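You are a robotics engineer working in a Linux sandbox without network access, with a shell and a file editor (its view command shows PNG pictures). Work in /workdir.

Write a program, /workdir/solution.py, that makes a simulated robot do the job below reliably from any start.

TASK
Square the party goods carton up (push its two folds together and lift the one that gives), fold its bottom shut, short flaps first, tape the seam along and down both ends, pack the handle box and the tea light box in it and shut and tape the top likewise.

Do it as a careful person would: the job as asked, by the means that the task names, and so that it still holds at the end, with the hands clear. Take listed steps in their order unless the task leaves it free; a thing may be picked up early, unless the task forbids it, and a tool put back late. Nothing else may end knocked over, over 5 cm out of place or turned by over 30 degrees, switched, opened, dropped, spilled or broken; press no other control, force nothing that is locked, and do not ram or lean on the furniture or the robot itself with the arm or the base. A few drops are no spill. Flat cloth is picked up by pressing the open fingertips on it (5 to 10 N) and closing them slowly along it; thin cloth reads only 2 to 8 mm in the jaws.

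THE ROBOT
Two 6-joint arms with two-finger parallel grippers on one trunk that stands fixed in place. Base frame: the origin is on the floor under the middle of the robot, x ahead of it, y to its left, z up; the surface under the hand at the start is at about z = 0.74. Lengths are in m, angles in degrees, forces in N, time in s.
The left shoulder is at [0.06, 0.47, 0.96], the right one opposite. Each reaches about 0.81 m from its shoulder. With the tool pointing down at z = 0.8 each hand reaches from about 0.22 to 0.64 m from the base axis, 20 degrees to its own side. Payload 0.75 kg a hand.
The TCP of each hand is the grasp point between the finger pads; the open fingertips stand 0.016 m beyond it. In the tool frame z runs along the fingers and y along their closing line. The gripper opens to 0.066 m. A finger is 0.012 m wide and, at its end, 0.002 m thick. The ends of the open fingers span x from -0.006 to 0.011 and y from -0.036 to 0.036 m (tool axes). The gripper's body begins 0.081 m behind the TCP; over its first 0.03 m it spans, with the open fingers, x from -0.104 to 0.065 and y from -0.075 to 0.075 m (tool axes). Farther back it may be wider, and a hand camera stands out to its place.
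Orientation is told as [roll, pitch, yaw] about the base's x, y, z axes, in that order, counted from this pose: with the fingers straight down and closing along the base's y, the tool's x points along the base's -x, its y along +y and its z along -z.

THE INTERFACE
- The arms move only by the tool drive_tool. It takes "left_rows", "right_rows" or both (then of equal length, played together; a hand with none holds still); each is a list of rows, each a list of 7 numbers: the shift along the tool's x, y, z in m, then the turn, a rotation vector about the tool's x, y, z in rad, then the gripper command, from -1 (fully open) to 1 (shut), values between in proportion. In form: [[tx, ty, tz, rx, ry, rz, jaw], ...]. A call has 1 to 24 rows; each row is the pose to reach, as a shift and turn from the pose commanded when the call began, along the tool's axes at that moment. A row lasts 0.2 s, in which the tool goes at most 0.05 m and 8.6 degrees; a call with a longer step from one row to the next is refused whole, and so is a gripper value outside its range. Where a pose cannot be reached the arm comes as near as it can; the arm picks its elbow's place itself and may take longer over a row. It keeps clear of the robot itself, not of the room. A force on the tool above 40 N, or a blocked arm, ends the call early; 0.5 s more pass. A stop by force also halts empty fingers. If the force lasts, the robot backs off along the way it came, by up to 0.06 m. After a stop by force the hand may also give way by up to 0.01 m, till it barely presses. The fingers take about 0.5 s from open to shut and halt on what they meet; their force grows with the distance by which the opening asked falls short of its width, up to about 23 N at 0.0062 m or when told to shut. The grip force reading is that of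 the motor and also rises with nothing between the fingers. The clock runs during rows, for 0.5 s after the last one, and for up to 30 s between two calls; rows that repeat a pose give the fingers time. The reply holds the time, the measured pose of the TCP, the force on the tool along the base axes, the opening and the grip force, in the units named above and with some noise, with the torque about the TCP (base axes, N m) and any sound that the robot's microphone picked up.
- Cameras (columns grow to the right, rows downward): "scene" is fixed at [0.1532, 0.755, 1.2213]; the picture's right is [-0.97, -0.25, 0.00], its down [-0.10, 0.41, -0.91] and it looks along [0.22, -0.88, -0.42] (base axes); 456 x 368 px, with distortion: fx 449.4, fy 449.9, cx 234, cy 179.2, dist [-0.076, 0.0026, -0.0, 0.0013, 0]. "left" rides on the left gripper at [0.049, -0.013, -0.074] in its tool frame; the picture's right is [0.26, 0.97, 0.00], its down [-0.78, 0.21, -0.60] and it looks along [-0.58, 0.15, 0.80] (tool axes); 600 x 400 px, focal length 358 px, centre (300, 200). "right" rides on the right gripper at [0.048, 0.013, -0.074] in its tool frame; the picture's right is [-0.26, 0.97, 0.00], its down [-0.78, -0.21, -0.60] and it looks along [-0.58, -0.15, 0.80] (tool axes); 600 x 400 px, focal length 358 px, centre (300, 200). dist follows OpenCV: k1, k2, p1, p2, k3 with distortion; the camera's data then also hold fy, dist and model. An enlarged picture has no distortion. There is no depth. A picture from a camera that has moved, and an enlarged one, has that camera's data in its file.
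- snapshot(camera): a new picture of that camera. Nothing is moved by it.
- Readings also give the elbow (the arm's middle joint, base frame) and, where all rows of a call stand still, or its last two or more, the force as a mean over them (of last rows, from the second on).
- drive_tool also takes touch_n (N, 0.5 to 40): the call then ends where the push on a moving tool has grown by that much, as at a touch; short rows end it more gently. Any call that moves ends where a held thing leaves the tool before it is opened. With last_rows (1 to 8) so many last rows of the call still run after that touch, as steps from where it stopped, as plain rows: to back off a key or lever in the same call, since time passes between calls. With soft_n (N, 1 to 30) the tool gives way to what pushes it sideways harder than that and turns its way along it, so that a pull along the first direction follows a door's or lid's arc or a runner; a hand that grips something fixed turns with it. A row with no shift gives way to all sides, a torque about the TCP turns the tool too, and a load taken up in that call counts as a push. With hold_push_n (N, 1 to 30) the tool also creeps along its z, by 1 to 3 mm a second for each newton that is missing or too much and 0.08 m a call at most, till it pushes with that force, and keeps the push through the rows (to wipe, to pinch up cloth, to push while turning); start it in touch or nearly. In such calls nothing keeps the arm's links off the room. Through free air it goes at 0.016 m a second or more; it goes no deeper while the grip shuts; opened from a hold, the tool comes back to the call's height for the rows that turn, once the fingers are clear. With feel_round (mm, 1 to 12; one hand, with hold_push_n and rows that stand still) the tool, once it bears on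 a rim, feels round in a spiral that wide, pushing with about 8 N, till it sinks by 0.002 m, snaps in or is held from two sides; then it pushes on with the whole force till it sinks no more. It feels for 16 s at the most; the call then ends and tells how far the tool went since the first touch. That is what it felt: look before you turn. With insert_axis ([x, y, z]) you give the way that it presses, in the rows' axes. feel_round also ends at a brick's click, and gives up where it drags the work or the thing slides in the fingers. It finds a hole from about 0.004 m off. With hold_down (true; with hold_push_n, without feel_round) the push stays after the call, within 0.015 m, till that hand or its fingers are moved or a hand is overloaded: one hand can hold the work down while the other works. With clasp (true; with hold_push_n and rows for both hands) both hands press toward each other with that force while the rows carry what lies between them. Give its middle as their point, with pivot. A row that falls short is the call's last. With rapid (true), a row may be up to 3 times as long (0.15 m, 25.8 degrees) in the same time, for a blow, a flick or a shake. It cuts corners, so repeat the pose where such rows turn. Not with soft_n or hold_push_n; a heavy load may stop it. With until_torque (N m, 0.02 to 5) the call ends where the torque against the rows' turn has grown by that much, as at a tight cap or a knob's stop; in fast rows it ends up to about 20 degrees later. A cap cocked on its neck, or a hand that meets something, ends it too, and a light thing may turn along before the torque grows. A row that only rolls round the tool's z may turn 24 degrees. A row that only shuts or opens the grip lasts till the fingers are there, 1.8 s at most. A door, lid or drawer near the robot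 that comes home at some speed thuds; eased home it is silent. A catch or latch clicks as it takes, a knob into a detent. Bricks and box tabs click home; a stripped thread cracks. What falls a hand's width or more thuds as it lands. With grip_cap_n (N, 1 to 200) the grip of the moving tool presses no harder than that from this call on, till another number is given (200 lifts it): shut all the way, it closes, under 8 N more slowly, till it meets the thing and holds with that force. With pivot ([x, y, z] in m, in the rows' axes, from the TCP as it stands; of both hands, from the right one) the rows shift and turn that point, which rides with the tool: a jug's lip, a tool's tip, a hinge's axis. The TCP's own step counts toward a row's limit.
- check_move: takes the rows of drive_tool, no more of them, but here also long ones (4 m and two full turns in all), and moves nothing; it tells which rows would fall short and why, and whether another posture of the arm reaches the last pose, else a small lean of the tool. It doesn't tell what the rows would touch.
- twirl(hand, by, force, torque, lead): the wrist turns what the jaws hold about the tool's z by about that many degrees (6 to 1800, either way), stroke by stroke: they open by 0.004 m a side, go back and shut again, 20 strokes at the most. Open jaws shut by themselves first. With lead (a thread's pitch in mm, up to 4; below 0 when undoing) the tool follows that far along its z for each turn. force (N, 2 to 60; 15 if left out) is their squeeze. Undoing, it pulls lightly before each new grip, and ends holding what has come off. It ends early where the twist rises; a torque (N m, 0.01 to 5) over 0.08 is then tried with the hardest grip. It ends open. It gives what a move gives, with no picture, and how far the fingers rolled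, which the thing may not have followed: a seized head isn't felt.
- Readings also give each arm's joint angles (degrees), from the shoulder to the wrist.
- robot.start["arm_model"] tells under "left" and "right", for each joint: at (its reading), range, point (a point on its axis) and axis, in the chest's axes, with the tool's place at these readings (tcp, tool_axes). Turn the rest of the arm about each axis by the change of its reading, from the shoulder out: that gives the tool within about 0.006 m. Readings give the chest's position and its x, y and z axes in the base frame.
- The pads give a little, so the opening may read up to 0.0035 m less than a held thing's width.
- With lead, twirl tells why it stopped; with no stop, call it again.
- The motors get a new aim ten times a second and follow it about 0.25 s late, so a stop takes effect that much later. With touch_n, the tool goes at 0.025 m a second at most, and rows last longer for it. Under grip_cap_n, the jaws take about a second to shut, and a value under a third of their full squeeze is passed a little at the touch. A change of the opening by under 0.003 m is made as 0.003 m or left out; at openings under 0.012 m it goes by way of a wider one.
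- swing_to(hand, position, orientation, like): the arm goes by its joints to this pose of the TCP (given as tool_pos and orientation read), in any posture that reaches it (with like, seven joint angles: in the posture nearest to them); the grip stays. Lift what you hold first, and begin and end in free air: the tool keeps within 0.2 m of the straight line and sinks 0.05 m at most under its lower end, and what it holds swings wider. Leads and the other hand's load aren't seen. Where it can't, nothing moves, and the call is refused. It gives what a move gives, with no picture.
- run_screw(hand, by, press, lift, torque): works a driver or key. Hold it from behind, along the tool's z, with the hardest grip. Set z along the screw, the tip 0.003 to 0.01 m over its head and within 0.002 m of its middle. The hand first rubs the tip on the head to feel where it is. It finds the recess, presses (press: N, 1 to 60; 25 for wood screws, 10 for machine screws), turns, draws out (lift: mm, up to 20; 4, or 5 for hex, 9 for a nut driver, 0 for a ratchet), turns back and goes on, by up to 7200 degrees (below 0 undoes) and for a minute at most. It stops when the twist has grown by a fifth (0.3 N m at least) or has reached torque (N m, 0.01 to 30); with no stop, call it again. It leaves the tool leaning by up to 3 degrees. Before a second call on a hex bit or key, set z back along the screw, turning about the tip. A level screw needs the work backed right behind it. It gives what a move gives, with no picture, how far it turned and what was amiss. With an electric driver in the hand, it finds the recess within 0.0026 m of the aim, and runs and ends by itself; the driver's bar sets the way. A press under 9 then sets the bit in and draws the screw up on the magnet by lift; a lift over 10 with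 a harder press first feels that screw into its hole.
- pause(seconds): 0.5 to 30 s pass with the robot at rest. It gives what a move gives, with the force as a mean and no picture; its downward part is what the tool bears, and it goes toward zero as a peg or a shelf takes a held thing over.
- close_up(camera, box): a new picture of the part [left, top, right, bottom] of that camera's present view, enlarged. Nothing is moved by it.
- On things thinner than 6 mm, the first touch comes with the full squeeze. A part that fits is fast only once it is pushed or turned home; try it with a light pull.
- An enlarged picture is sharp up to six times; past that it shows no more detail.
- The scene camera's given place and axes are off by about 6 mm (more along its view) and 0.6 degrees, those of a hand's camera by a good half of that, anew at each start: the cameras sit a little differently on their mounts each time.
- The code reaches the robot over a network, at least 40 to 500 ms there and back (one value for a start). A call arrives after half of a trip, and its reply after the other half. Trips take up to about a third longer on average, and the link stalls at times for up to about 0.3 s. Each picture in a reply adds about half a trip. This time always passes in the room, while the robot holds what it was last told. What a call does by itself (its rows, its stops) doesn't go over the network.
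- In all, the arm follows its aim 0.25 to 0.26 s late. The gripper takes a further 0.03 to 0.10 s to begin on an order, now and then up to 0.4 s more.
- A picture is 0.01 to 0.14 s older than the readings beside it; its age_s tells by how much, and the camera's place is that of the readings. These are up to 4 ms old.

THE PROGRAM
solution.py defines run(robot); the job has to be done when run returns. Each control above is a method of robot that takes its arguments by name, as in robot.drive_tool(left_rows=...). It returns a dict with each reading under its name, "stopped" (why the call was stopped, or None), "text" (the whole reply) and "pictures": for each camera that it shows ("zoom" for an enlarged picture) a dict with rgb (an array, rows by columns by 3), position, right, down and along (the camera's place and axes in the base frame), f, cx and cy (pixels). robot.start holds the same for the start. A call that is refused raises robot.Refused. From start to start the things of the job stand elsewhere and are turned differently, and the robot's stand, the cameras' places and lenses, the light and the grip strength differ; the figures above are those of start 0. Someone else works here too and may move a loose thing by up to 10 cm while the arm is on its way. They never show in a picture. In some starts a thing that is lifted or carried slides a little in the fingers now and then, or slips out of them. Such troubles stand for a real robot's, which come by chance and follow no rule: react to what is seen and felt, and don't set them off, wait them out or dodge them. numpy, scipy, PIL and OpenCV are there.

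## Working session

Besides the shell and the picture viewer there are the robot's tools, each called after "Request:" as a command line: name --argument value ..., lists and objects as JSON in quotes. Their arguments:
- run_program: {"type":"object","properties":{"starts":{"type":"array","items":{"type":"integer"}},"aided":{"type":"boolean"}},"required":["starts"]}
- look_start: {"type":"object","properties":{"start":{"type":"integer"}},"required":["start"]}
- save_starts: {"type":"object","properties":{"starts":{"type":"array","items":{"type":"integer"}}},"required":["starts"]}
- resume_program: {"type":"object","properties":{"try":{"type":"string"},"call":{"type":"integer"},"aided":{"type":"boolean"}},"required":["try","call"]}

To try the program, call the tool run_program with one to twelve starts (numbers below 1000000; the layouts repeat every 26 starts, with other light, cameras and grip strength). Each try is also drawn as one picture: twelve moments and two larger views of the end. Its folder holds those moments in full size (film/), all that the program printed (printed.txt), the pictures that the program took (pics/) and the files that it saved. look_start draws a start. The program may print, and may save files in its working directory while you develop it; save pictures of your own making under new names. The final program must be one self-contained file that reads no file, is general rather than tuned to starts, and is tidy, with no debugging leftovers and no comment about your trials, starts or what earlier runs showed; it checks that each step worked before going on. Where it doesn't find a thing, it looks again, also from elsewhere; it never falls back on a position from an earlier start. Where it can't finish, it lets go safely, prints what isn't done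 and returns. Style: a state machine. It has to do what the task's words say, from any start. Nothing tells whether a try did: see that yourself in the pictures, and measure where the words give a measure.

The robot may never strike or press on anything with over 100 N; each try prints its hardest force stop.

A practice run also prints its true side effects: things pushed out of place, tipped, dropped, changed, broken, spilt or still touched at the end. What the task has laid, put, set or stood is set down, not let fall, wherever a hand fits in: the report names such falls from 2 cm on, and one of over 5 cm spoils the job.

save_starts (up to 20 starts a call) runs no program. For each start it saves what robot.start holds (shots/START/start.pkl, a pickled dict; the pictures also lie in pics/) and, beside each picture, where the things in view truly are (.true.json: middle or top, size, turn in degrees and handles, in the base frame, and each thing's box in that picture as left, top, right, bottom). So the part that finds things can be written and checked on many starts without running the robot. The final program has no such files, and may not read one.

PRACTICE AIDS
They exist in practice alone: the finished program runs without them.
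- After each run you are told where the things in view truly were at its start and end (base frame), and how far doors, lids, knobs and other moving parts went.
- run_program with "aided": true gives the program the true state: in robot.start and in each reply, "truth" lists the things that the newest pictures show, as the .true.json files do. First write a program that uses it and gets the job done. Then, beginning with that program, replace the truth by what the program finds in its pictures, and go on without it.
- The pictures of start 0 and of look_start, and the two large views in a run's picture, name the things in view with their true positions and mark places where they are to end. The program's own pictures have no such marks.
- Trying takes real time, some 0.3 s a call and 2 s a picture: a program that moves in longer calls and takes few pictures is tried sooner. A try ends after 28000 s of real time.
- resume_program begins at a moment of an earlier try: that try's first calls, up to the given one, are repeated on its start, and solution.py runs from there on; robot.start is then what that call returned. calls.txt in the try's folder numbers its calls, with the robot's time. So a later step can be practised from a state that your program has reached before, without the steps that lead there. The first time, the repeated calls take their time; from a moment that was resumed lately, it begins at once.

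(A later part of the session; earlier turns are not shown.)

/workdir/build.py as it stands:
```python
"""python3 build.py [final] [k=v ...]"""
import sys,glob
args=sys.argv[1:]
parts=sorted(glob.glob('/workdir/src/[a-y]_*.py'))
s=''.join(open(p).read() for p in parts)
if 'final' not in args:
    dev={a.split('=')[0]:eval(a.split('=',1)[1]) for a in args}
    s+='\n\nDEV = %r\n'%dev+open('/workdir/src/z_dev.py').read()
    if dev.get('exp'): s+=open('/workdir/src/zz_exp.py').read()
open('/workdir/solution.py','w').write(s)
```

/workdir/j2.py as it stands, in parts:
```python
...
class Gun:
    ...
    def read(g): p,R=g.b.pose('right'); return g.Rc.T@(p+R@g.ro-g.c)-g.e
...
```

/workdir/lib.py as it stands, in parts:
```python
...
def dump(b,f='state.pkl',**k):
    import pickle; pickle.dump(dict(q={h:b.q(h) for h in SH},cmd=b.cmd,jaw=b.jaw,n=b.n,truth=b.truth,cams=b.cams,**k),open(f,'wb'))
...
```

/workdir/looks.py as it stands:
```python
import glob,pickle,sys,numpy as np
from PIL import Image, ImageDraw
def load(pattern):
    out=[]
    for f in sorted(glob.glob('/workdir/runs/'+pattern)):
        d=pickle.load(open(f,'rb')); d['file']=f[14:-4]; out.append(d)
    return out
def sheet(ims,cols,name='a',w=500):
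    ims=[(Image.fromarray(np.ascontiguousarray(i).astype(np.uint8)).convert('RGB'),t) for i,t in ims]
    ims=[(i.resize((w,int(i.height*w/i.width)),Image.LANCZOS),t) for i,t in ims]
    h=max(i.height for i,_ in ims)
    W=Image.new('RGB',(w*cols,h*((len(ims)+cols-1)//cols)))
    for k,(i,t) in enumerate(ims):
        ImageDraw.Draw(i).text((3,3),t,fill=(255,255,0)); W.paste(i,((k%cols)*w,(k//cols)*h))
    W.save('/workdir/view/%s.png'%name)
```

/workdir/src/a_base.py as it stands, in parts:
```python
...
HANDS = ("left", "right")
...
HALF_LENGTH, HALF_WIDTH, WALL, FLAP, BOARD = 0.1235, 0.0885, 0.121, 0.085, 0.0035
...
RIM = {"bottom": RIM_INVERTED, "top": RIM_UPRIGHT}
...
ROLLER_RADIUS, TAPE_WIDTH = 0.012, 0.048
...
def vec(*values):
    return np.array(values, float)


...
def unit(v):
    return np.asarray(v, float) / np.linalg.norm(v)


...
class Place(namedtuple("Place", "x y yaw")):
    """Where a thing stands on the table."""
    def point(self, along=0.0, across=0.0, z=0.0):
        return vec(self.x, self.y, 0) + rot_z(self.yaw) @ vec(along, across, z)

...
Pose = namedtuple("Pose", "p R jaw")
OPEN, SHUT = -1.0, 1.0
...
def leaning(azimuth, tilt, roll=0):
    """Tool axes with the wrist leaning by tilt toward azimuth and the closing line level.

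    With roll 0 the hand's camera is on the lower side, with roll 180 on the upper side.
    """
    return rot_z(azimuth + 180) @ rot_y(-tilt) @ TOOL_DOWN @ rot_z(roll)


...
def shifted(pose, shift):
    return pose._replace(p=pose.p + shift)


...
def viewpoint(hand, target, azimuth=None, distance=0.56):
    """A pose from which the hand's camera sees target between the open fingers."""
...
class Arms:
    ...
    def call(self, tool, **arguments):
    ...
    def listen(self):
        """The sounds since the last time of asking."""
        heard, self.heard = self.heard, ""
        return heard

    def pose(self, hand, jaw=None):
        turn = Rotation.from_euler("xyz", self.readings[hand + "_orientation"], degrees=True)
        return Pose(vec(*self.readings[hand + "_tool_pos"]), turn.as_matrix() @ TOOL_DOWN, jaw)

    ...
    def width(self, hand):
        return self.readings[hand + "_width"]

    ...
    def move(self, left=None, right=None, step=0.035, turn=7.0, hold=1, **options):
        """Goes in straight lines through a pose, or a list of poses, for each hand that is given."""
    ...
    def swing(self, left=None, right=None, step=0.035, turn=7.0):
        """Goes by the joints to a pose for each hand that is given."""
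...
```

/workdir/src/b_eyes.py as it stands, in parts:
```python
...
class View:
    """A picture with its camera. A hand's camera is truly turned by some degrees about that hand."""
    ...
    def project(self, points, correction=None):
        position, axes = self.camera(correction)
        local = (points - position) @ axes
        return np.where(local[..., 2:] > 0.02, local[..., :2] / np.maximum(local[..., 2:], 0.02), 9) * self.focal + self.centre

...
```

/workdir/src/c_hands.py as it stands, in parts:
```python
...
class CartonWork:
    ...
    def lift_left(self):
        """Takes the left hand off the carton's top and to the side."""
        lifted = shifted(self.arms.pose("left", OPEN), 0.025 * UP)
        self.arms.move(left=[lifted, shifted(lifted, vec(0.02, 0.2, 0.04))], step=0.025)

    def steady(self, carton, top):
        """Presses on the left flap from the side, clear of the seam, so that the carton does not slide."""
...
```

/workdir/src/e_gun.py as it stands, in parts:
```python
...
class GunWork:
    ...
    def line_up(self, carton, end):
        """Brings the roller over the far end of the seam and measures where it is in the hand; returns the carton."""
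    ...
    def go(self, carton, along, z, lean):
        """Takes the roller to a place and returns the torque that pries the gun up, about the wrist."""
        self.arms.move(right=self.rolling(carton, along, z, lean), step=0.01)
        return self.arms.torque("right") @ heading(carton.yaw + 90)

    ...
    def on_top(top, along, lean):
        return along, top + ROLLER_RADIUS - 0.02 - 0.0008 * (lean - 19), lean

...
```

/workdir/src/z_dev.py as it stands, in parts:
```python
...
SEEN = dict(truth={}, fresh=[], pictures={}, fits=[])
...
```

```bash
cd /workdir && cat runs/090_start14/tape.txt | head -36; ls runs/090_start14/pics | tr '\n' ' ' | head -c 600
```

```text
[212] (-166 929 11) read (-156 6 931) true (-157 11 924) lean 10 side 0 tilt 91 T-0.29 w21.7 
[215] (-156 901 3) read (-148 5 903) true (-146 12 896) lean 2 side -0 tilt 90 T0.05 w21.7 
[218] (-98 901 -5) read (-120 16 900) true (-131 22 891) lean 1 side -1 tilt 90 T1.14 w22.1 
[221] (-100 921 -2) read (-118 19 910) true (-131 26 902) lean 3 side -2 tilt 89 T0.91 w22.1 
[224] (-101 944 5) read (-116 16 939) true (-129 21 934) lean 9 side -2 tilt 89 T0.60 w22.1 
[227] (-101 961 12) read (-105 6 959) true (-119 14 957) lean 15 side -1 tilt 89 T0.00 w22.0 
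[230] (-85 951 16) read (-101 11 958) true (-116 18 959) lean 22 side -1 tilt 89 T0.50 w22.0 
[233] (-60 942 18) read (-73 4 958) true (-90 9 960) lean 25 side 0 tilt 90 T0.44 w22.0 
[236] (-60 937 18) read (-73 2 958) true (-88 9 959) lean 25 side 0 tilt 90 T0.68 w22.0 
[239] (-35 933 19) read (-51 3 956) true (-68 8 960) lean 27 side 0 tilt 90 T0.82 w22.0 
[246] (-10 928 24) read (-26 2 949) true (-45 7 959) lean 33 side 0 tilt 90 T0.91 w22.2  rip
[249] (15 924 30) read (1 0 944) true (-19 -1 959) lean 39 side 2 tilt 91 T0.89 w22.2  rip
[252] (40 919 35) read (31 -0 941) true (12 -4 962) lean 44 side 2 tilt 93 T0.63 w22.2  rip
[255] (65 912 41) read (52 -1 938) true (37 -9 960) lean 50 side 3 tilt 93 T0.83 w22.2  rip
[258] (90 907 46) read (77 2 932) true (62 -10 960) lean 57 side 3 tilt 94 T0.96 w22.6  rip
[261] (115 903 52) read (100 3 931) true (91 -10 961) lean 63 side 3 tilt 92 T1.20 w22.7  rip
[264] (140 902 57) read (125 3 929) true (119 -9 961) lean 69 side 3 tilt 92 T1.18 w22.7  rip
[267] (148 906 57) read (149 4 907) true (155 -12 912) lean 56 side 4 tilt 96 T-0.29 w21.8 
[270] (143 946 57) read (145 4 940) true (148 -9 947) lean 57 side 3 tilt 95 T-0.47 w21.8 
[273] (98 946 57) read (98 4 953) true (100 -11 962) lean 58 side 4 tilt 95 T0.16 w21.8  rip
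[276] (90 946 57) read (91 4 953) true (93 -11 962) lean 58 side 4 tilt 95 T0.12 w21.8 
[279] (82 946 57) read (83 4 952) true (85 -10 962) lean 58 side 4 tilt 95 T0.08 w21.8 
[282] (74 946 57) read (75 4 952) true (77 -13 962) lean 58 side 4 tilt 95 T0.06 w21.8 
[285] (66 946 57) read (68 4 952) true (70 -12 961) lean 58 side 4 tilt 95 T0.08 w21.8 
[288] (63 924 57) read (60 2 946) true (61 -14 961) lean 61 side 5 tilt 94 T0.75 w21.7 
[291] (63 924 57) read (60 2 946) true (59 -14 962) lean 62 side 5 tilt 94 T0.72 w21.7 
[294] (63 924 57) read (60 2 946) true (60 -15 960) lean 61 side 5 tilt 94 T0.74 w21.7 
[297] (63 924 57) read (60 2 946) true (59 -15 961) lean 62 side 5 tilt 94 T0.75 w21.7 
[300] (63 924 57) read (60 2 946) true (59 -15 961) lean 62 side 5 tilt 94 T0.74 w21.7 
[303] (63 901 57) read (57 -0 931) true (50 -17 962) lean 68 side 5 tilt 93 T1.27 w22.6 
[306] (63 901 57) read (57 -0 931) true (50 -17 962) lean 68 side 5 tilt 93 T1.25 w22.6 
[309] (63 901 57) read (57 -0 930) true (51 -17 960) lean 67 side 5 tilt 93 T1.24 w22.6 
[312] (63 901 57) read (57 -0 930) true (50 -17 961) lean 68 side 5 tilt 93 T1.24 w22.6 
[315] (63 901 57) read (57 -1 930) true (50 -17 961) lean 68 side 5 tilt 93 T1.24 w22.6 
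[318] (148 904 57) read (149 4 908) true (157 -14 914) lean 56 side 5 tilt 97 T-0.47 w21.8 
[321] (190 1019 46) read (195 5 1015) true (195 -2 1021) lean 46 side 3 tilt 96 T-0.39 w21.8  snap
246_left.json 246_left.png 247_scene.json 247_scene.png 249_left.json 249_left.png 250_scene.json 250_scene.png 252_right.json 252_right.png 253_left.json 253_left.png 255_right.json 255_right.png 256_left.json 256_left.png 258_right.json 258_right.png 259_left.json 259_left.png 261_right.json 261_right.png 262_left.json 262_left.png 264_right.json 264_right.png 265_left.json 265_left.png 267_right.json 267_right.png 268_left.json 268_left.png 270_right.json 270_right.png 271_left.json 271_left.png 273_right.json 273_right.png 274_left.json 274_left.png 277_right.json 277_right.png 278_left.js
```

```bash
cd /workdir && ls runs/090_start14/pics/*.png | wc -l; cat > t.py <<'E'
from looks import *
import os
fs=sorted(f for f in os.listdir('runs/090_start14/pics') if f.endswith('left.png'))
print(fs)
ims=[]
for f in fs[2:14]:
    a=np.array(Image.open('runs/090_start14/pics/'+f).convert('RGB')); a=((a/255)**0.75*255)
    ims.append((a[200:400,200:480] if int(f[:3])<286 else a,f))
ims+=[(np.array(Image.open(sorted(glob.glob('runs/090_start14/film/*'))[-1]).convert('RGB'))[60:260,290:570],'end')]
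sheet(ims,5,w=380)
E
python3 t.py
```

```text
76
['246_left.png', '249_left.png', '253_left.png', '256_left.png', '259_left.png', '262_left.png', '265_left.png', '268_left.png', '271_left.png', '274_left.png', '278_left.png', '281_left.png', '288_left.png', '291_left.png', '295_left.png', '298_left.png', '301_left.png', '304_left.png', '307_left.png', '310_left.png', '313_left.png', '316_left.png', '320_left.png', '323_left.png', '326_left.png', '329_left.png', '332_left.png', '335_left.png', '338_left.png', '341_left.png', '344_left.png', '347_left.png', '350_left.png', '354_left.png', '357_left.png', '360_left.png', '363_left.png', '366_left.png']
```

View /workdir/view/a.png

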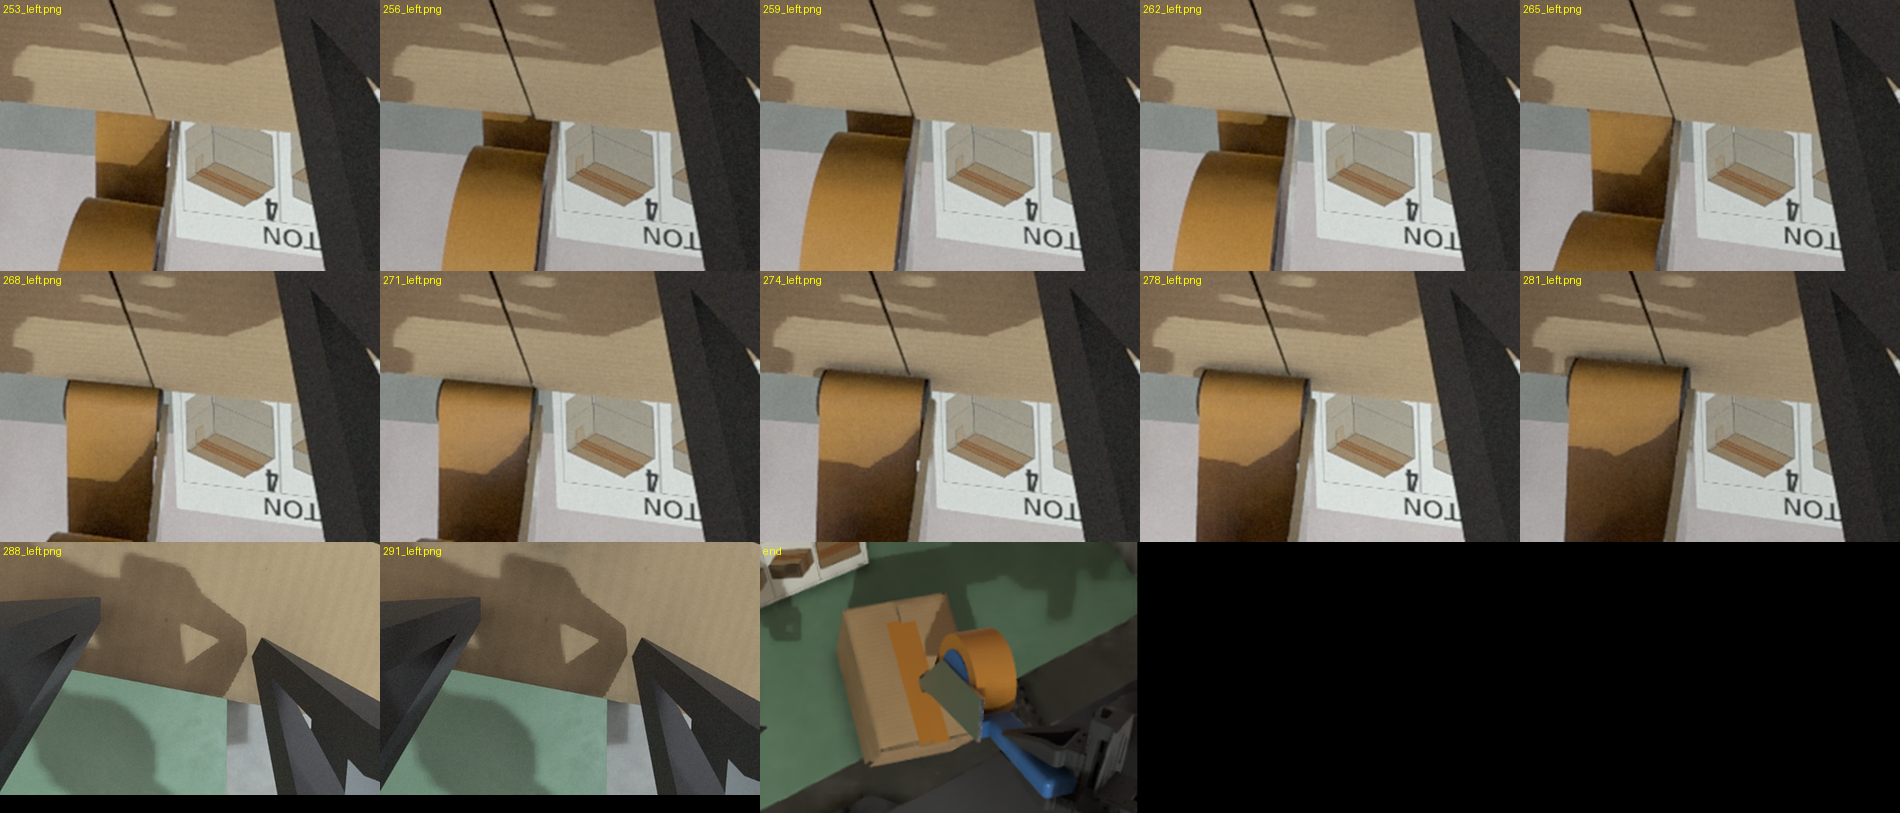

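```bash
cd /workdir && grep -l "rip" runs/*/printed.txt | tr '\n' ' '; for r in 064 065 066; do echo $r; grep -h "true \[" runs/${r}_start7/printed.txt | head -14 | cut -c1-150; done
```

```text
runs/004_start17/printed.txt runs/038_start7/printed.txt runs/039_start7/printed.txt runs/041_start7/printed.txt runs/045_start7/printed.txt runs/051_start7/printed.txt runs/052_start7/printed.txt runs/064_start7/printed.txt runs/065_start7/printed.txt runs/067_start7/printed.txt 064
[137] (-166, 929, 22) true [-158    0  930] read [-160   -1  929] T-0.10 w21.8  carton [-1  4] L [ 86   2 955]
[139] (-156, 894, 18) true [-150   -4  899] read [-151   -4  898] T-0.28 w21.8  carton [-1  4] L [ 86   2 955]
[141] (-111, 894, 18, (4, 0)) true [-144    0  888] read [-123    8  884] T0.68 w22.9  carton [-1  4] L [ 86   2 956]
[143] (-111, 919, 19, (4, 0)) true [-140    1  909] read [-118    8  904] T0.75 w22.9  carton [-1  4] L [ 86   2 956]
[145] (-111, 944, 22, (4, 0)) true [-135   -2  934] read [-114    5  929] T0.67 w22.9  rip carton [-1  4] L [ 86   3 956]
[147] (-121, 954, 24, (2, 0)) true [-137   -6  943] read [-115    1  938] T0.16 w22.9  carton [-1  4] L [ 86   3 955]
[149] (-121, 961, 25, (0, -2)) true [-138   -3  944] read [-121    6  941] T-0.02 w22.4  carton [-1  4] L [ 86   3 955]
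[151] (-106, 953, 26, (0, -6)) true [-137    2  937] read [-117   10  933] T0.34 w22.7  carton [-1  4] L [ 86   3 955]
[153] (-60, 951, 27, (0, -6)) true [-93 -12 962] read [-67  -3 954] T0.76 w23.1  rip carton [-1  4] L [ 86   3 955]
[155] (-25, 951, 28, (0, -6)) true [-58  -9 961] read [-32  -3 953] T0.49 w23.1  rip carton [-1  4] L [ 86   3 955]
[163] (10, 947, 32, (0, -6)) true [-25  -3 960] read [  3  -3 951] T0.68 w23.1  rip rip carton [-1  6] L [ -1 -57 948]
[165] (45, 944, 40, (0, -6)) true [ 11   3 960] read [ 42  -2 946] T0.54 w23.1  rip carton [-1  6] L [ -1 -57 948]
[167] (80, 941, 48, (0, -6)) true [ 51   5 962] read [ 85  -1 942] T0.03 w23.1  rip carton [-1  6] L [ -1 -57 948]
[169] (110, 938, 56, (0, -6)) true [ 83   4 961] read [113  -1 937] T0.03 w23.1  carton [-1  6] L [ -1 -57 948]
065
[118] (-166, 929, 20) true [-158    2  929] read [-161    2  927] T-0.06 w22.0  C [ 0 -2]
[120] (-156, 897, 12) true [-149   -1  899] read [-151    1  895] T-0.01 w22.0  C [ 0 -2]
[122] (-100, 897, 12) true [-138    6  888] read [-117   13  884] T0.33 w22.7  C [ 0 -2]
[124] (-93, 897, 12) true [-140    8  889] read [-115   14  886] T0.61 w22.9  C [ 0 -2]
[126] (-89, 921, 14) true [-138   14  910] read [-113   18  906] T0.94 w23.1  C [ 0 -1]
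[128] (-90, 944, 18) true [-135   10  936] read [-112   16  931] T0.86 w23.1  C [ 0 -1]
[130] (-91, 965, 22) true [-115   -4  962] read [-94   2 957] T-0.07 w22.9  C [ 0 -2]
[132] (-73, 957, 25) true [-96  -2 961] read [-77   1 957] T0.09 w22.4  rip C [ 0 -2]
[134] (-60, 942, 27) true [-92   0 961] read [-69  -3 953] T0.41 w22.9  C [ 0 -2]
[136] (-60, 936, 27) true [-92  -4 961] read [-68  -6 953] T0.50 w23.1  C [ 0 -2]
[138] (-35, 931, 28) true [-79   3 960] read [-53  -2 951] T0.99 w23.1  C [ 0 -2]
[145] (-10, 928, 33) true [-58   6 961] read [-29  -2 948] T1.17 w23.1  rip C [-1  0]
[147] (15, 926, 39) true [-30   7 961] read [ -1  -3 945] T0.97 w23.1  rip C [-1  0]
[149] (40, 923, 44) true [ -4   9 960] read [ 26  -4 942] T0.94 w23.1  rip C [-1  0]
066
```

```bash
cd /workdir && cat > src/zz_exp.py <<'E'


def zoom(arms, point, name, camera="scene", half=38):
    picture = arms.call("snapshot", camera=camera)["pictures"][camera]
    u, v = View(picture).project(point)
    h, w = picture["rgb"].shape[:2]
    u, v = np.clip(u, half * 1.25, w - half * 1.25), np.clip(v, half, h - half)
    z = arms.call("close_up", camera=camera, box=[int(u - half * 1.25), int(v - half), int(u + half * 1.25), int(v + half)])["pictures"]["zoom"]
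    cv2.imwrite(name + ".png", np.ascontiguousarray(z["rgb"][..., ::-1]))
    pickle.dump(dict(z=z, truth=SEEN["truth"], hand=tuple(arms.pose("right"))), open(name + ".pkl", "wb"))


def experiment(job):
    gun, arms, top = job.gun_work, job.arms, RIM[job.end] + BOARD
    carton = gun.line_up(job.carton, job.end)
    zoom(arms, carton.point(-0.15, 0, top + 0.09), "z_hover", half=55)
    wall = -HALF_LENGTH - ROLLER_RADIUS
    gun.go(carton, wall - 0.03, top - 0.02, 11)
    gun.go(carton, wall - 0.02, top - 0.04, 3)
    for k, (depth, lean) in enumerate(((0.02, -3), (0.038, -5), (0.038, -9), (0.038, -13), (0.05, -13), (0.06, -13))):
        gun.go(carton, wall + depth, top - 0.04, lean)
        zoom(arms, carton.point(wall, 0, top), "z_%d" % k)
        print(k, arms.listen())
    for z in (-0.03, -0.02, -0.01):
        gun.go(carton, wall + 0.06, top + z, -10)
        print(z, arms.listen())
E
python3 build.py "resume=('089_start14',197)" "roller='left'" exp=1
```

```text
(no output)
```

Request:
resume_program --try "089_start14" --call 197 --aided true

```text
start 14: the program ran to its end; ended at 459 s after 59 calls; force stops 0; side effects: parcel back bottom is still touched; parcel front bottom is still touched; tape gun is still touched; picture: runs/091_start14/film.png
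truly, at the start (base frame, m): party goods carton middle [0.442, -0.072, 0.742], turned -72.0 degrees; handle box middle [0.407, 0.299, 0.759], turned 96.0 degrees; party goods carton inside top [0.39, -0.089, 0.828], turned -72.0 degrees; tea light box middle [0.561, 0.269, 0.758], turned 33.0 degrees; party goods carton left bottom flap middle [0.336, -0.07, 0.749], turned to 0.0 degrees (shut 90.0, open 0.0); party goods carton front bottom flap middle [0.343, -0.104, 0.742], turned to 0.0 degrees (shut 90.0, open 0.0); party goods carton left wall middle [0.431, -0.039, 0.749], turned to 2.0 degrees (shut 90.0, open 0.0); party goods carton back bottom flap middle [0.396, -0.266, 0.752], turned to 0.0 degrees (shut 90.0, open 0.0); party goods carton back wall middle [0.495, -0.234, 0.752], turned to 178.0 degrees (shut 90.0, open 0.0); party goods carton left top flap middle [0.526, -0.008, 0.749], turned to 0.0 degrees (shut 90.0, open 0.0); party goods carton front top flap middle [0.541, -0.04, 0.742], turned to 0.0 degrees (shut 90.0, open 0.0); party goods carton back top flap middle [0.594, -0.201, 0.752], turned to -0.0 degrees (shut 90.0, open 0.0)
truly, at the end (base frame, m): party goods carton middle [0.332, -0.219, 0.888], turned -15.0 degrees; handle box middle [0.365, 0.317, 0.759], turned -176.0 degrees; party goods carton inside top [0.352, -0.135, 0.943], turned -15.0 degrees; tea light box middle [0.548, 0.315, 0.758], turned 3.0 degrees; party goods carton left bottom flap middle [0.279, -0.117, 0.94], turned to 93.2 degrees (shut 90.0, open 0.0); party goods carton back bottom flap middle [0.37, -0.095, 0.949], turned to 90.3 degrees (shut 90.0, open 0.0); party goods carton front bottom flap middle [0.341, -0.177, 0.949], turned to 89.4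 degrees (shut 90.0, open 0.0); party goods carton left wall middle [0.239, -0.105, 0.885], turned to 87.7 degrees (shut 90.0, open 0.0); blue tape gun middle [0.512, -0.204, 1.076], turned -18.0 degrees; party goods carton back wall middle [0.382, -0.053, 0.889], turned to 92.3 degrees (shut 90.0, open 0.0); party goods carton right bottom flap middle [0.432, -0.154, 0.945], turned to 92.9 degrees (shut 90.0, open 0.0); party goods carton left top flap middle [0.242, -0.105, 0.785], turned to 0.1 degrees (shut 90.0, open 0.0); party goods carton right wall middle [0.475, -0.167, 0.892], turned to 87.7 degrees (shut 90.0, open 0.0); party goods carton back top flap middle [0.386, -0.052, 0.785], turned to -1.4 degrees (shut 90.0, open 0.0); carton leaflet middle [0.752, -0.024, 0.873], turned -93.0 degrees
truly, parts that move: party goods carton left bottom flap turns from 90 (shut) to 0 (open) degrees: 0 at the start, 0 to 93.3 on the way, 93.2 at the end; party goods carton front bottom flap turns from 90 (shut) to 0 (open) degrees: 0 at the start, 0 to 90.3 on the way, 89.4 at the end; party goods carton left wall turns from 90 (shut) to 0 (open) degrees: 2 at the start, 2 to 87.7 on the way, 87.7 at the end; party goods carton back bottom flap turns from 90 (shut) to 0 (open) degrees: 0 at the start, 0 to 90.3 on the way, 90.3 at the end; party goods carton back wall turns from 90 (shut) to 0 (open) degrees: 178 at the start, 92.3 to 178 on the way, 92.3 at the end; party goods carton left top flap turns from 90 (shut) to 0 (open) degrees: 0 at the start, 0 to 0.2 on the way, 0.1 at the end; party goods carton front top flap turns from 90 (shut) to 0 (open) degrees: 0 at the start, 0 to 0 on the way, 0 at the end; party goods carton back top flap turns from 90 (shut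) to 0 (open) degrees: -0 at the start, -1.4 to 0.2 on the way, -1.4 at the end
   [206] roller (366 -138 165.8) at (-144 41 989) hand (130 36 168) sup 0.90 0.82
   [209] roller (366 -140 165.6) at (-163 -11 957) hand (126 34 176) sup 0.87 0.82
0 
1 
2 
3 
4 
5 
-0.03 
-0.02 
-0.01
```

```bash
cd /workdir && cat runs/091_start14/tape.txt; cat > t.py <<'E'
from looks import *
sheet([((np.array(Image.open(f).convert('RGB'))/255)**0.7*255,f[-12:]) for f in sorted(glob.glob('runs/091_start14/z_*.png'))][::-1][:4],2,w=700)
E
python3 t.py
```

```text
[214] (-166 929 11) read (-157 7 931) true (-156 13 925) lean 10 side -0 tilt 91 C (4 -7) T-0.05 w21.7 
[217] (-156 909 3) read (-149 6 911) true (-148 12 905) lean 3 side -0 tilt 90 C (4 -7) T-0.02 w21.7 
[220] (-116 909 -3) read (-129 16 912) true (-131 24 905) lean -0 side -1 tilt 89 C (4 -7) T0.81 w21.7 
[225] (-98 909 -5) read (-120 17 911) true (-129 25 903) lean 0 side -1 tilt 89 C (4 -6) T0.94 w22.0 
[230] (-98 909 -9) read (-118 19 911) true (-130 27 902) lean -3 side -1 tilt 90 C (4 -6) T1.23 w22.1 
[235] (-98 909 -13) read (-118 16 910) true (-129 27 899) lean -7 side -2 tilt 90 C (5 -6) T1.05 w22.1 
[240] (-86 909 -13) read (-112 19 901) true (-129 27 889) lean -6 side -1 tilt 89 C (5 -5) T0.97 w22.6 
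[245] (-76 909 -13) read (-109 22 902) true (-127 32 890) lean -5 side -2 tilt 89 C (7 -4) T1.20 w22.6 
[250] (-76 919 -10) read (-107 22 911) true (-126 29 900) lean -2 side -2 tilt 89 C (8 -3) T1.03 w22.6 
[253] (-76 929 -10) read (-106 22 922) true (-125 31 911) lean -2 side -2 tilt 89 C (9 -2) T1.34 w22.6 
[256] (-76 939 -10) read (-105 20 939) true (-125 28 929) lean -1 side -1 tilt 90 C (9 -2) T1.19 w22.6 
```

View /workdir/view/a.png

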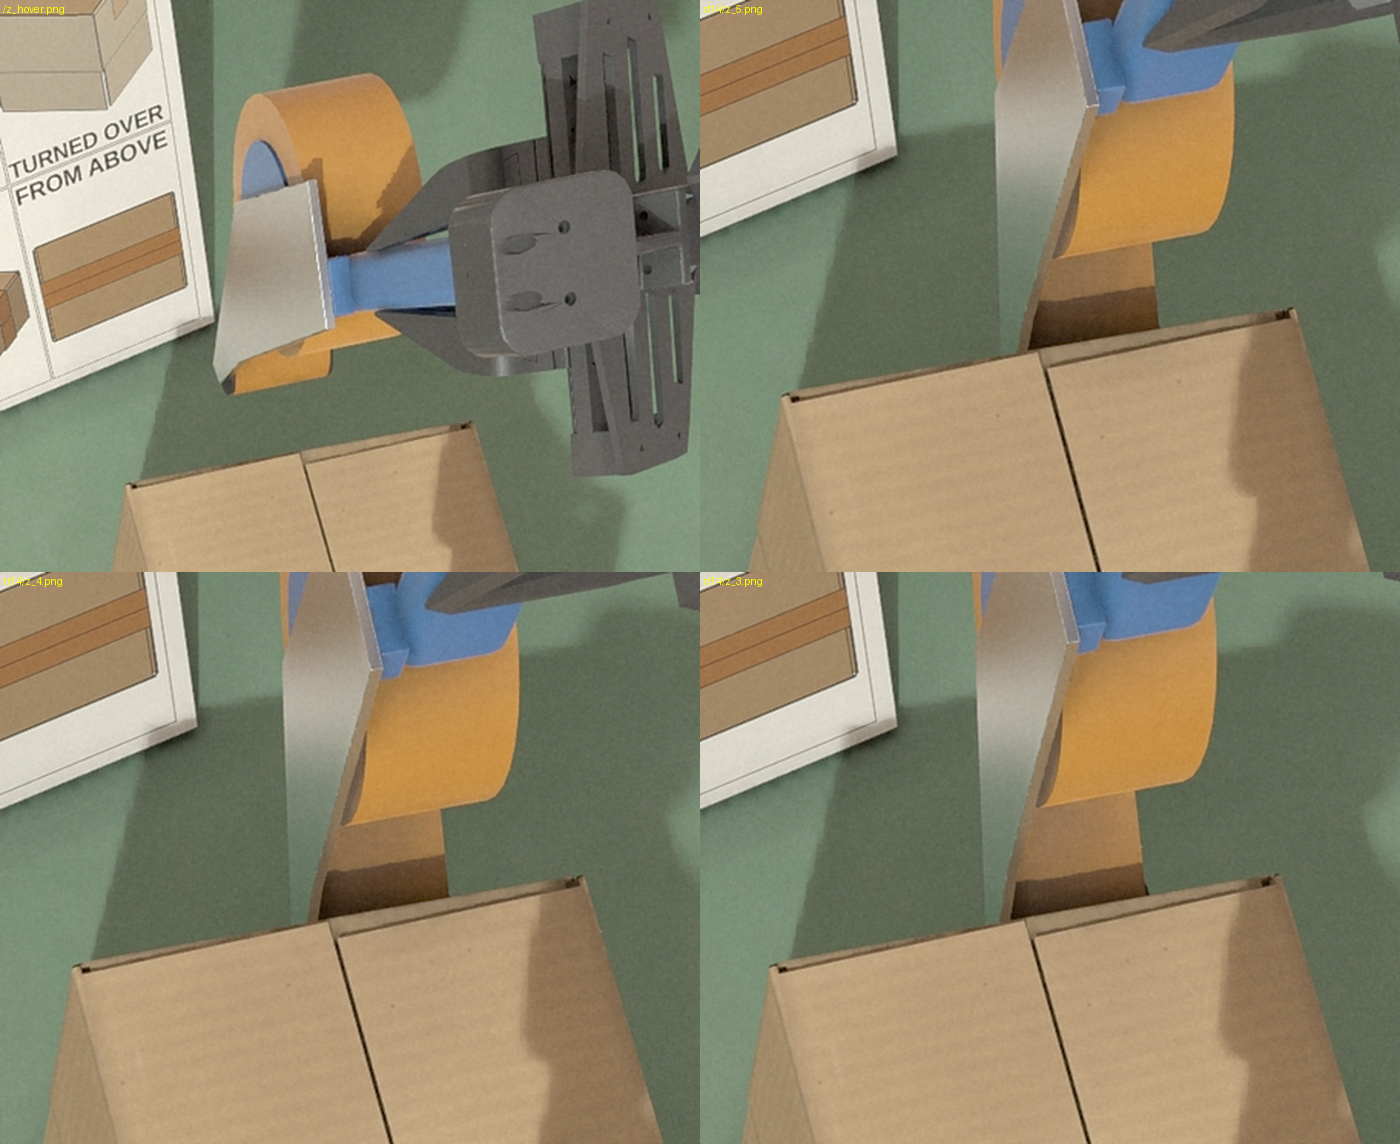

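```bash
cd /workdir && python3 - <<'E'
p='src/zz_exp.py'; s=open(p).read()
s=s[:s.index('def experiment')]+'''def experiment(job):
    gun, arms, top = job.gun_work, job.arms, RIM[job.end] + BOARD
    carton = gun.line_up(job.carton, job.end)
    side = lambda a: Place(*carton.point(0, a)[:2], carton.yaw)
    wall = -HALF_LENGTH - ROLLER_RADIUS
    gun.go(carton, wall - 0.03, top - 0.02, 11)
    for a in (-0.008, -0.014, -0.02, -0.026):
        gun.go(side(a), wall - 0.015, top - 0.04, 0)
        gun.go(side(a), wall + 0.035, top - 0.04, -5)
        heard = arms.listen(); print(a, heard)
        if "rip" in heard: break
    c = side(a)
    for z, lean in ((-0.025, -2), (-0.005, 5)): gun.go(c, wall + 0.038, top + z, lean)
    c = side(-0.012)
    gun.go(c, wall + 0.034, top + 0.012, 12)
    gun.go(c, wall + 0.05, top + 0.002, 16)
    gun.go(c, *gun.on_top(top - 0.008, -0.06, 18))
    gun.go(c, *gun.on_top(top - 0.008, -0.035, 19))
    job.work.lift_left(); job.work.steady(carton, top)
    for along, a in zip(np.arange(-0.015, 0.13, 0.02), (-0.003, 0.008, 0.02, 0.03, 0.04, 0.03, 0.015, 0.005)):
        gun.go(side(a), *gun.on_top(top - 0.008, along, 19 + 30 * (along + 0.035) / 0.175))
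    for h in (0.02, 0.04, 0.06, 0.08, 0.1, 0.12, 0.14): gun.go(carton, 0.125, top + h, 46)
    job.work.lift_left()
    arms.move(right=shifted(arms.command["right"], vec(0, -0.2, 0)))
    arms.swing(left=viewpoint("left", carton.point(z=top), 60, 0.4))
    zoom(arms, carton.point(0, 0, top), "z_top", half=60)
    cv2.imwrite("z_left.png", np.ascontiguousarray(arms.call("snapshot", camera="left")["pictures"]["left"]["rgb"][..., ::-1]))
'''
open(p,'w').write(s)
E
python3 build.py "resume=('089_start14',197)" "roller='left'" exp=1
```

```text
(no output)
```

Request:
resume_program --try "089_start14" --call 197 --aided true

```text
start 14: the program ran to its end; ended at 525 s after 101 calls; force stops 0; side effects: tape gun is still touched; picture: runs/092_start14/film.png
truly, at the start (base frame, m): party goods carton middle [0.442, -0.072, 0.742], turned -72.0 degrees; handle box middle [0.407, 0.299, 0.759], turned 96.0 degrees; party goods carton inside top [0.39, -0.089, 0.828], turned -72.0 degrees; tea light box middle [0.561, 0.269, 0.758], turned 33.0 degrees; party goods carton left bottom flap middle [0.336, -0.07, 0.749], turned to 0.0 degrees (shut 90.0, open 0.0); party goods carton front bottom flap middle [0.343, -0.104, 0.742], turned to 0.0 degrees (shut 90.0, open 0.0); party goods carton left wall middle [0.431, -0.039, 0.749], turned to 2.0 degrees (shut 90.0, open 0.0); party goods carton back bottom flap middle [0.396, -0.266, 0.752], turned to 0.0 degrees (shut 90.0, open 0.0); party goods carton back wall middle [0.495, -0.234, 0.752], turned to 178.0 degrees (shut 90.0, open 0.0); party goods carton left top flap middle [0.526, -0.008, 0.749], turned to 0.0 degrees (shut 90.0, open 0.0); party goods carton front top flap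 middle [0.541, -0.04, 0.742], turned to 0.0 degrees (shut 90.0, open 0.0); party goods carton back top flap middle [0.594, -0.201, 0.752], turned to -0.0 degrees (shut 90.0, open 0.0)
truly, at the end (base frame, m): party goods carton middle [0.339, -0.219, 0.886], turned -14.0 degrees; handle box middle [0.365, 0.317, 0.759], turned -176.0 degrees; party goods carton inside top [0.36, -0.135, 0.941], turned -14.0 degrees; tea light box middle [0.548, 0.315, 0.758], turned 3.0 degrees; blue tape gun middle [0.163, -0.296, 1.222], turned -10.0 degrees; party goods carton back wall middle [0.387, -0.052, 0.886], turned to 92.3 degrees (shut 90.0, open 0.0); party goods carton back bottom flap middle [0.377, -0.094, 0.947], turned to 90.3 degrees (shut 90.0, open 0.0); party goods carton right bottom flap middle [0.44, -0.153, 0.941], turned to 92.8 degrees (shut 90.0, open 0.0); party goods carton left bottom flap middle [0.286, -0.118, 0.941], turned to 93.2 degrees (shut 90.0, open 0.0); party goods carton back top flap middle [0.388, -0.051, 0.783], turned to -1.3 degrees (shut 90.0, open 0.0); party goods carton right wall middle [0.481, -0.165, 0.886], turned to 87.7 degrees (shut 90.0, open 0.0); party goods carton front bottom flap middle [0.349, -0.177, 0.947], turned to 90.3 degrees (shut 90.0, open 0.0); party goods carton left wall middle [0.245, -0.106, 0.886], turned to 87.7 degrees (shut 90.0, open 0.0); carton leaflet middle [0.752, -0.024, 0.873], turned -93.0 degrees; party goods carton left top flap middle [0.245, -0.106, 0.787], turned to 0.1 degrees (shut 90.0, open 0.0)
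truly, parts that move: party goods carton left bottom flap turns from 90 (shut) to 0 (open) degrees: 0 at the start, 0 to 93.3 on the way, 93.2 at the end; party goods carton front bottom flap turns from 90 (shut) to 0 (open) degrees: 0 at the start, 0 to 90.4 on the way, 90.3 at the end; party goods carton left wall turns from 90 (shut) to 0 (open) degrees: 2 at the start, 2 to 87.7 on the way, 87.7 at the end; party goods carton back bottom flap turns from 90 (shut) to 0 (open) degrees: 0 at the start, 0 to 90.3 on the way, 90.3 at the end; party goods carton back wall turns from 90 (shut) to 0 (open) degrees: 178 at the start, 92.3 to 178 on the way, 92.3 at the end; party goods carton left top flap turns from 90 (shut) to 0 (open) degrees: 0 at the start, 0 to 0.2 on the way, 0.1 at the end; party goods carton front top flap turns from 90 (shut) to 0 (open) degrees: 0 at the start, 0 to 0 on the way, 0 at the end; party goods carton back top flap turns from 90 (shut) to 0 (open) degrees: -0 at the start, -2.4 to 0.7 on the way, -1.3 at the end
   [206] roller (365 -138 165.8) at (-146 40 989) hand (130 36 170) sup 0.89 0.82
   [209] roller (365 -140 165.6) at (-161 -7 958) hand (125 35 176) sup 0.87 0.80
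-0.008 
-0.014 heard: rip
```

```bash
cd /workdir && cat runs/092_start14/tape.txt; cat > t.py <<'E'
from looks import *
sheet([((np.array(Image.open(f).convert('RGB'))/255)**0.7*255,f[-12:]) for f in sorted(glob.glob('runs/092_start14/z_*.png'))][::-1][:4],2,w=600)
E
python3 t.py
```

```text
[212] (-166 929 11) read (-158 7 931) true (-160 12 925) lean 11 side -0 tilt 91 T-0.05 w21.7 
[215] (-151 909 0) read (-145 6 911) true (-147 14 904) lean 1 side -1 tilt 90 T0.07 w21.7 
[218] (-100 909 -5) read (-122 15 901) true (-131 23 893) lean -0 side -2 tilt 89 T1.05 w21.8 
[221] (-151 909 0) read (-139 5 912) true (-145 11 904) lean 1 side -0 tilt 90 T-0.26 w21.8 
[224] (-100 909 -5) read (-121 15 902) true (-132 24 893) lean 0 side -2 tilt 89 T0.93 w22.0  rip
[227] (-98 924 -2) read (-119 17 916) true (-130 24 908) lean 2 side -2 tilt 89 T0.67 w22.0 
[230] (-98 944 5) read (-117 16 938) true (-131 21 933) lean 10 side -1 tilt 89 T0.41 w22.0  rip
[233] (-102 961 12) read (-110 8 958) true (-125 12 956) lean 16 side -0 tilt 90 T0.11 w22.0  rip
[236] (-86 951 16) read (-99 7 960) true (-113 8 961) lean 22 side 1 tilt 91 T0.27 w22.0 
[239] (-60 934 18) read (-77 3 957) true (-96 8 960) lean 26 side 0 tilt 90 T0.77 w22.1 
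[242] (-35 933 19) read (-50 1 955) true (-71 6 961) lean 28 side 1 tilt 91 T0.75 w22.1  rip
[249] (-15 931 22) read (-30 1 950) true (-53 4 961) lean 32 side 1 tilt 91 T0.74 w22.2  rip
[252] (5 928 26) read (-7 -1 947) true (-31 -2 961) lean 36 side 2 tilt 92 T0.71 w22.2  rip
[255] (25 925 29) read (14 -2 944) true (-8 -7 961) lean 39 side 2 tilt 92 T0.64 w22.2  rip
[258] (45 923 33) read (37 -1 941) true (14 -7 960) lean 42 side 2 tilt 94 T0.56 w22.3 
[261] (65 920 36) read (58 0 940) true (37 -11 962) lean 45 side 4 tilt 95 T0.50 w22.3 
[264] (85 917 40) read (72 5 937) true (53 -6 962) lean 50 side 3 tilt 94 T0.82 w22.3 
[267] (105 914 43) read (92 3 935) true (77 -7 961) lean 53 side 3 tilt 94 T0.85 w22.3  snap, rip
[270] (125 912 46) read (111 4 933) true (98 -9 960) lean 56 side 3 tilt 93 T0.92 w22.4  rip
[273] (125 969 46) read (129 5 965) true (123 -6 977) lean 48 side 3 tilt 95 T-0.46 w21.7 
[276] (125 989 46) read (129 5 986) true (122 -5 998) lean 48 side 3 tilt 95 T-0.41 w21.7 
[279] (125 1009 46) read (130 4 1005) true (122 -5 1017) lean 48 side 3 tilt 95 T-0.40 w21.7 
[282] (125 1029 46) read (130 4 1025) true (122 -1 1036) lean 48 side 2 tilt 95 T-0.34 w21.7 
[285] (125 1049 46) read (130 4 1049) true (122 0 1058) lean 47 side 2 tilt 95 T-0.39 w21.7  snap
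[288] (125 1070 46) read (130 5 1069) true (121 3 1079) lean 47 side 2 tilt 96 T-0.39 w21.7 
[291] (125 1090 46) read (131 5 1091) true (122 4 1099) lean 47 side 2 tilt 96 T-0.49 w21.7 
```

View /workdir/view/a.png

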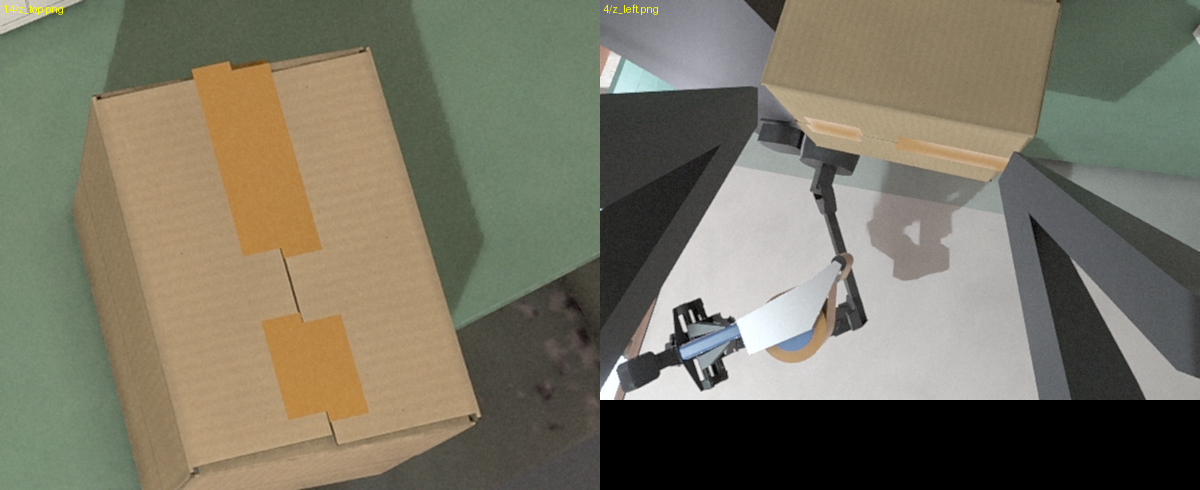

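```bash
cd /workdir && python3 - <<'E'
p='src/zz_exp.py'; s=open(p).read()
s=s[:s.index('def experiment')]+'''def keep(job, name, carton, cameras=("left", "scene")):
    SEEN.update(fresh=[], pictures={}); arms = job.arms
    for c in cameras: arms.call("snapshot", camera=c)
    pickle.dump(dict(kind=name, call=arms.count, pictures=SEEN["pictures"], truth=SEEN["truth"], fresh=SEEN["fresh"], mounts=job.eyes.mounts,
                     hands={h: tuple(arms.pose(h, arms.width(h))) for h in HANDS}, carton=tuple(carton), roller=job.gun_work.roller), open("look_%03d_%s.pkl" % (arms.count, name), "wb"))


def experiment(job):
    gun, arms, top = job.gun_work, job.arms, RIM[job.end] + BOARD
    carton = gun.line_up(job.carton, job.end)
    side = lambda a: Place(*carton.point(0, a)[:2], carton.yaw)
    wall = -HALF_LENGTH - ROLLER_RADIUS
    def go(c, *stage, name="front"):
        gun.go(c, *stage); keep(job, name, carton)
    c = side(-0.024)
    go(c, wall - 0.03, top - 0.02, 11)
    go(c, wall - 0.015, top - 0.04, 0)
    for z, lean in ((-0.04, -5), (-0.025, -2), (-0.005, 5)): go(c, wall + 0.038, top + z, lean)
    c = side(-0.015)
    go(c, wall + 0.034, top + 0.012, 12)
    go(c, wall + 0.05, top + 0.002, 16)
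    go(c, *gun.on_top(top - 0.008, -0.06, 18))
    go(c, *gun.on_top(top - 0.008, -0.035, 19))
    job.work.lift_left()
    sight, camera = unit(vec(-0.40, 0.12, 0.9)), vec(0.049, -0.013, -0.074)
    axes = leaning(carton.yaw - 90, 58, 180)
    arms.swing(left=Pose(carton.point(0.02, 0, top) - axes @ (0.36 * sight + camera), axes, OPEN))
    keep(job, "side", carton)
    for along, a in zip(np.arange(-0.015, 0.13, 0.02), (-0.01, -0.006, 0, 0, 0.004, 0.004, 0.004, 0.004)):
        go(side(a), *gun.on_top(top - 0.008, along, 19 + 38 * (along + 0.035) / 0.175), name="side")
'''
open(p,'w').write(s)
E
python3 build.py "resume=('089_start14',197)" "roller='left'" exp=1
```

```text
(no output)
```

Request:
resume_program --try "089_start14" --call 197 --aided true

```text
start 14: the program ran to its end; ended at 500 s after 101 calls; force stops 0; side effects: tape gun is still touched; picture: runs/093_start14/film.png
truly, at the start (base frame, m): party goods carton middle [0.442, -0.072, 0.742], turned -72.0 degrees; handle box middle [0.407, 0.299, 0.759], turned 96.0 degrees; party goods carton inside top [0.39, -0.089, 0.828], turned -72.0 degrees; tea light box middle [0.561, 0.269, 0.758], turned 33.0 degrees; party goods carton left bottom flap middle [0.336, -0.07, 0.749], turned to 0.0 degrees (shut 90.0, open 0.0); party goods carton front bottom flap middle [0.343, -0.104, 0.742], turned to 0.0 degrees (shut 90.0, open 0.0); party goods carton left wall middle [0.431, -0.039, 0.749], turned to 2.0 degrees (shut 90.0, open 0.0); party goods carton back bottom flap middle [0.396, -0.266, 0.752], turned to 0.0 degrees (shut 90.0, open 0.0); party goods carton back wall middle [0.495, -0.234, 0.752], turned to 178.0 degrees (shut 90.0, open 0.0); party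 goods carton left top flap middle [0.526, -0.008, 0.749], turned to 0.0 degrees (shut 90.0, open 0.0); party goods carton front top flap middle [0.541, -0.04, 0.742], turned to 0.0 degrees (shut 90.0, open 0.0); party goods carton back top flap middle [0.594, -0.201, 0.752], turned to -0.0 degrees (shut 90.0, open 0.0)
truly, at the end (base frame, m): party goods carton middle [0.322, -0.214, 0.891], turned -14.0 degrees; handle box middle [0.365, 0.317, 0.759], turned -176.0 degrees; party goods carton inside top [0.336, -0.13, 0.948], turned -14.0 degrees; tea light box middle [0.548, 0.315, 0.758], turned 3.0 degrees; blue tape gun middle [0.147, -0.084, 1.051], turned -9.0 degrees; party goods carton left bottom flap middle [0.263, -0.113, 0.939], turned to 93.2 degrees (shut 90.0, open 0.0); party goods carton back bottom flap middle [0.352, -0.089, 0.956], turned to 90.0 degrees (shut 90.0, open 0.0); party goods carton right bottom flap middle [0.416, -0.148, 0.957], turned to 92.8 degrees (shut 90.0, open 0.0); party goods carton back wall middle [0.37, -0.047, 0.897], turned to 92.3 degrees (shut 90.0, open 0.0); party goods carton front bottom flap middle [0.325, -0.172, 0.952], turned to 90.4 degrees (shut 90.0, open 0.0); party goods carton right wall middle [0.463, -0.16, 0.908], turned to 87.7 degrees (shut 90.0, open 0.0); party goods carton back top flap middle [0.382, -0.048, 0.794], turned to 1.4 degrees (shut 90.0, open 0.0); party goods carton right top flap middle [0.475, -0.16, 0.809], turned to 0.7 degrees (shut 90.0, open 0.0)
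truly, parts that move: party goods carton left bottom flap turns from 90 (shut) to 0 (open) degrees: 0 at the start, 0 to 93.3 on the way, 93.2 at the end; party goods carton front bottom flap turns from 90 (shut) to 0 (open) degrees: 0 at the start, 0 to 90.4 on the way, 90.4 at the end; party goods carton left wall turns from 90 (shut) to 0 (open) degrees: 2 at the start, 2 to 87.7 on the way, 87.7 at the end; party goods carton back bottom flap turns from 90 (shut) to 0 (open) degrees: 0 at the start, 0 to 90.3 on the way, 90 at the end; party goods carton back wall turns from 90 (shut) to 0 (open) degrees: 178 at the start, 92.3 to 178 on the way, 92.3 at the end; party goods carton left top flap turns from 90 (shut) to 0 (open) degrees: 0 at the start, 0 to 0.2 on the way, 0.1 at the end; party goods carton front top flap turns from 90 (shut) to 0 (open) degrees: 0 at the start, 0 to 0 on the way, 0 at the end; party goods carton back top flap turns from 90 (shut) to 0 (open) degrees: -0 at the start, -0 to 1.5 on the way, 1.4 at the end
   [206] roller (365 -138 165.8) at (-146 40 989) hand (130 36 170) sup 0.89 0.82
   [209] roller (365 -140 165.6) at (-161 -7 958) hand (125 35 176) sup 0.87 0.80
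```

```bash
cd /workdir && cat runs/093_start14/tape.txt; cat > t.py <<'E'
from looks import *
D=load('093_start14/look_*_side.pkl')
sheet([((d['pictures']['left']['rgb']/255)**0.7*255,d['file']) for d in D[::2]+D[-2:-1]],3,w=600)
E
python3 t.py
```

```text
[212] (-166 929 11) read (-158 7 931) true (-160 10 925) lean 11 side 0 tilt 91 T-0.05 w21.7 
[217] (-151 909 0) read (-144 6 911) true (-145 12 904) lean 0 side -0 tilt 90 T0.05 w21.7 
[222] (-98 909 -5) read (-122 17 900) true (-131 25 892) lean -0 side -2 tilt 89 T1.01 w21.8  rip
[227] (-98 924 -2) read (-120 18 916) true (-132 26 908) lean 3 side -2 tilt 89 T0.55 w21.8 
[232] (-98 944 5) read (-118 17 938) true (-130 22 933) lean 9 side -1 tilt 89 T0.48 w21.8  rip
[237] (-102 961 12) read (-109 7 959) true (-126 14 957) lean 16 side -1 tilt 90 T0.10 w22.0 
[242] (-86 951 16) read (-96 7 960) true (-113 10 961) lean 22 side 0 tilt 91 T0.23 w22.0  rip
[247] (-60 934 18) read (-78 3 956) true (-95 8 960) lean 26 side 1 tilt 90 T0.78 w22.0 
[252] (-35 933 19) read (-52 1 954) true (-73 6 961) lean 28 side 1 tilt 91 T0.86 w22.1  rip
[261] (-15 930 23) read (-29 -0 950) true (-52 -2 961) lean 33 side 2 tilt 92 C (4 2) T0.82 w22.2  rip
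[266] (5 927 28) read (-6 -1 946) true (-29 -4 961) lean 37 side 2 tilt 92 C (4 -2) T0.72 w22.2  rip
[271] (25 923 32) read (13 0 942) true (-10 -6 961) lean 42 side 3 tilt 93 C (4 -8) T0.73 w22.2  rip
[276] (45 920 36) read (35 0 940) true (15 -9 961) lean 45 side 4 tilt 94 C (4 -8) T0.57 w22.2  rip
[281] (65 916 41) read (55 -1 937) true (38 -12 961) lean 50 side 4 tilt 94 C (4 -12) T0.65 w22.2  rip
[286] (85 913 45) read (75 -1 935) true (61 -13 961) lean 54 side 4 tilt 94 C (4 -12) T0.73 w22.3  rip
[291] (105 909 49) read (93 2 932) true (80 -12 962) lean 60 side 4 tilt 94 C (7 -11) T0.79 w22.6  rip
[296] (125 906 54) read (115 3 929) true (106 -12 960) lean 64 side 4 tilt 94 C (21 -8) T0.84 w22.6 
```

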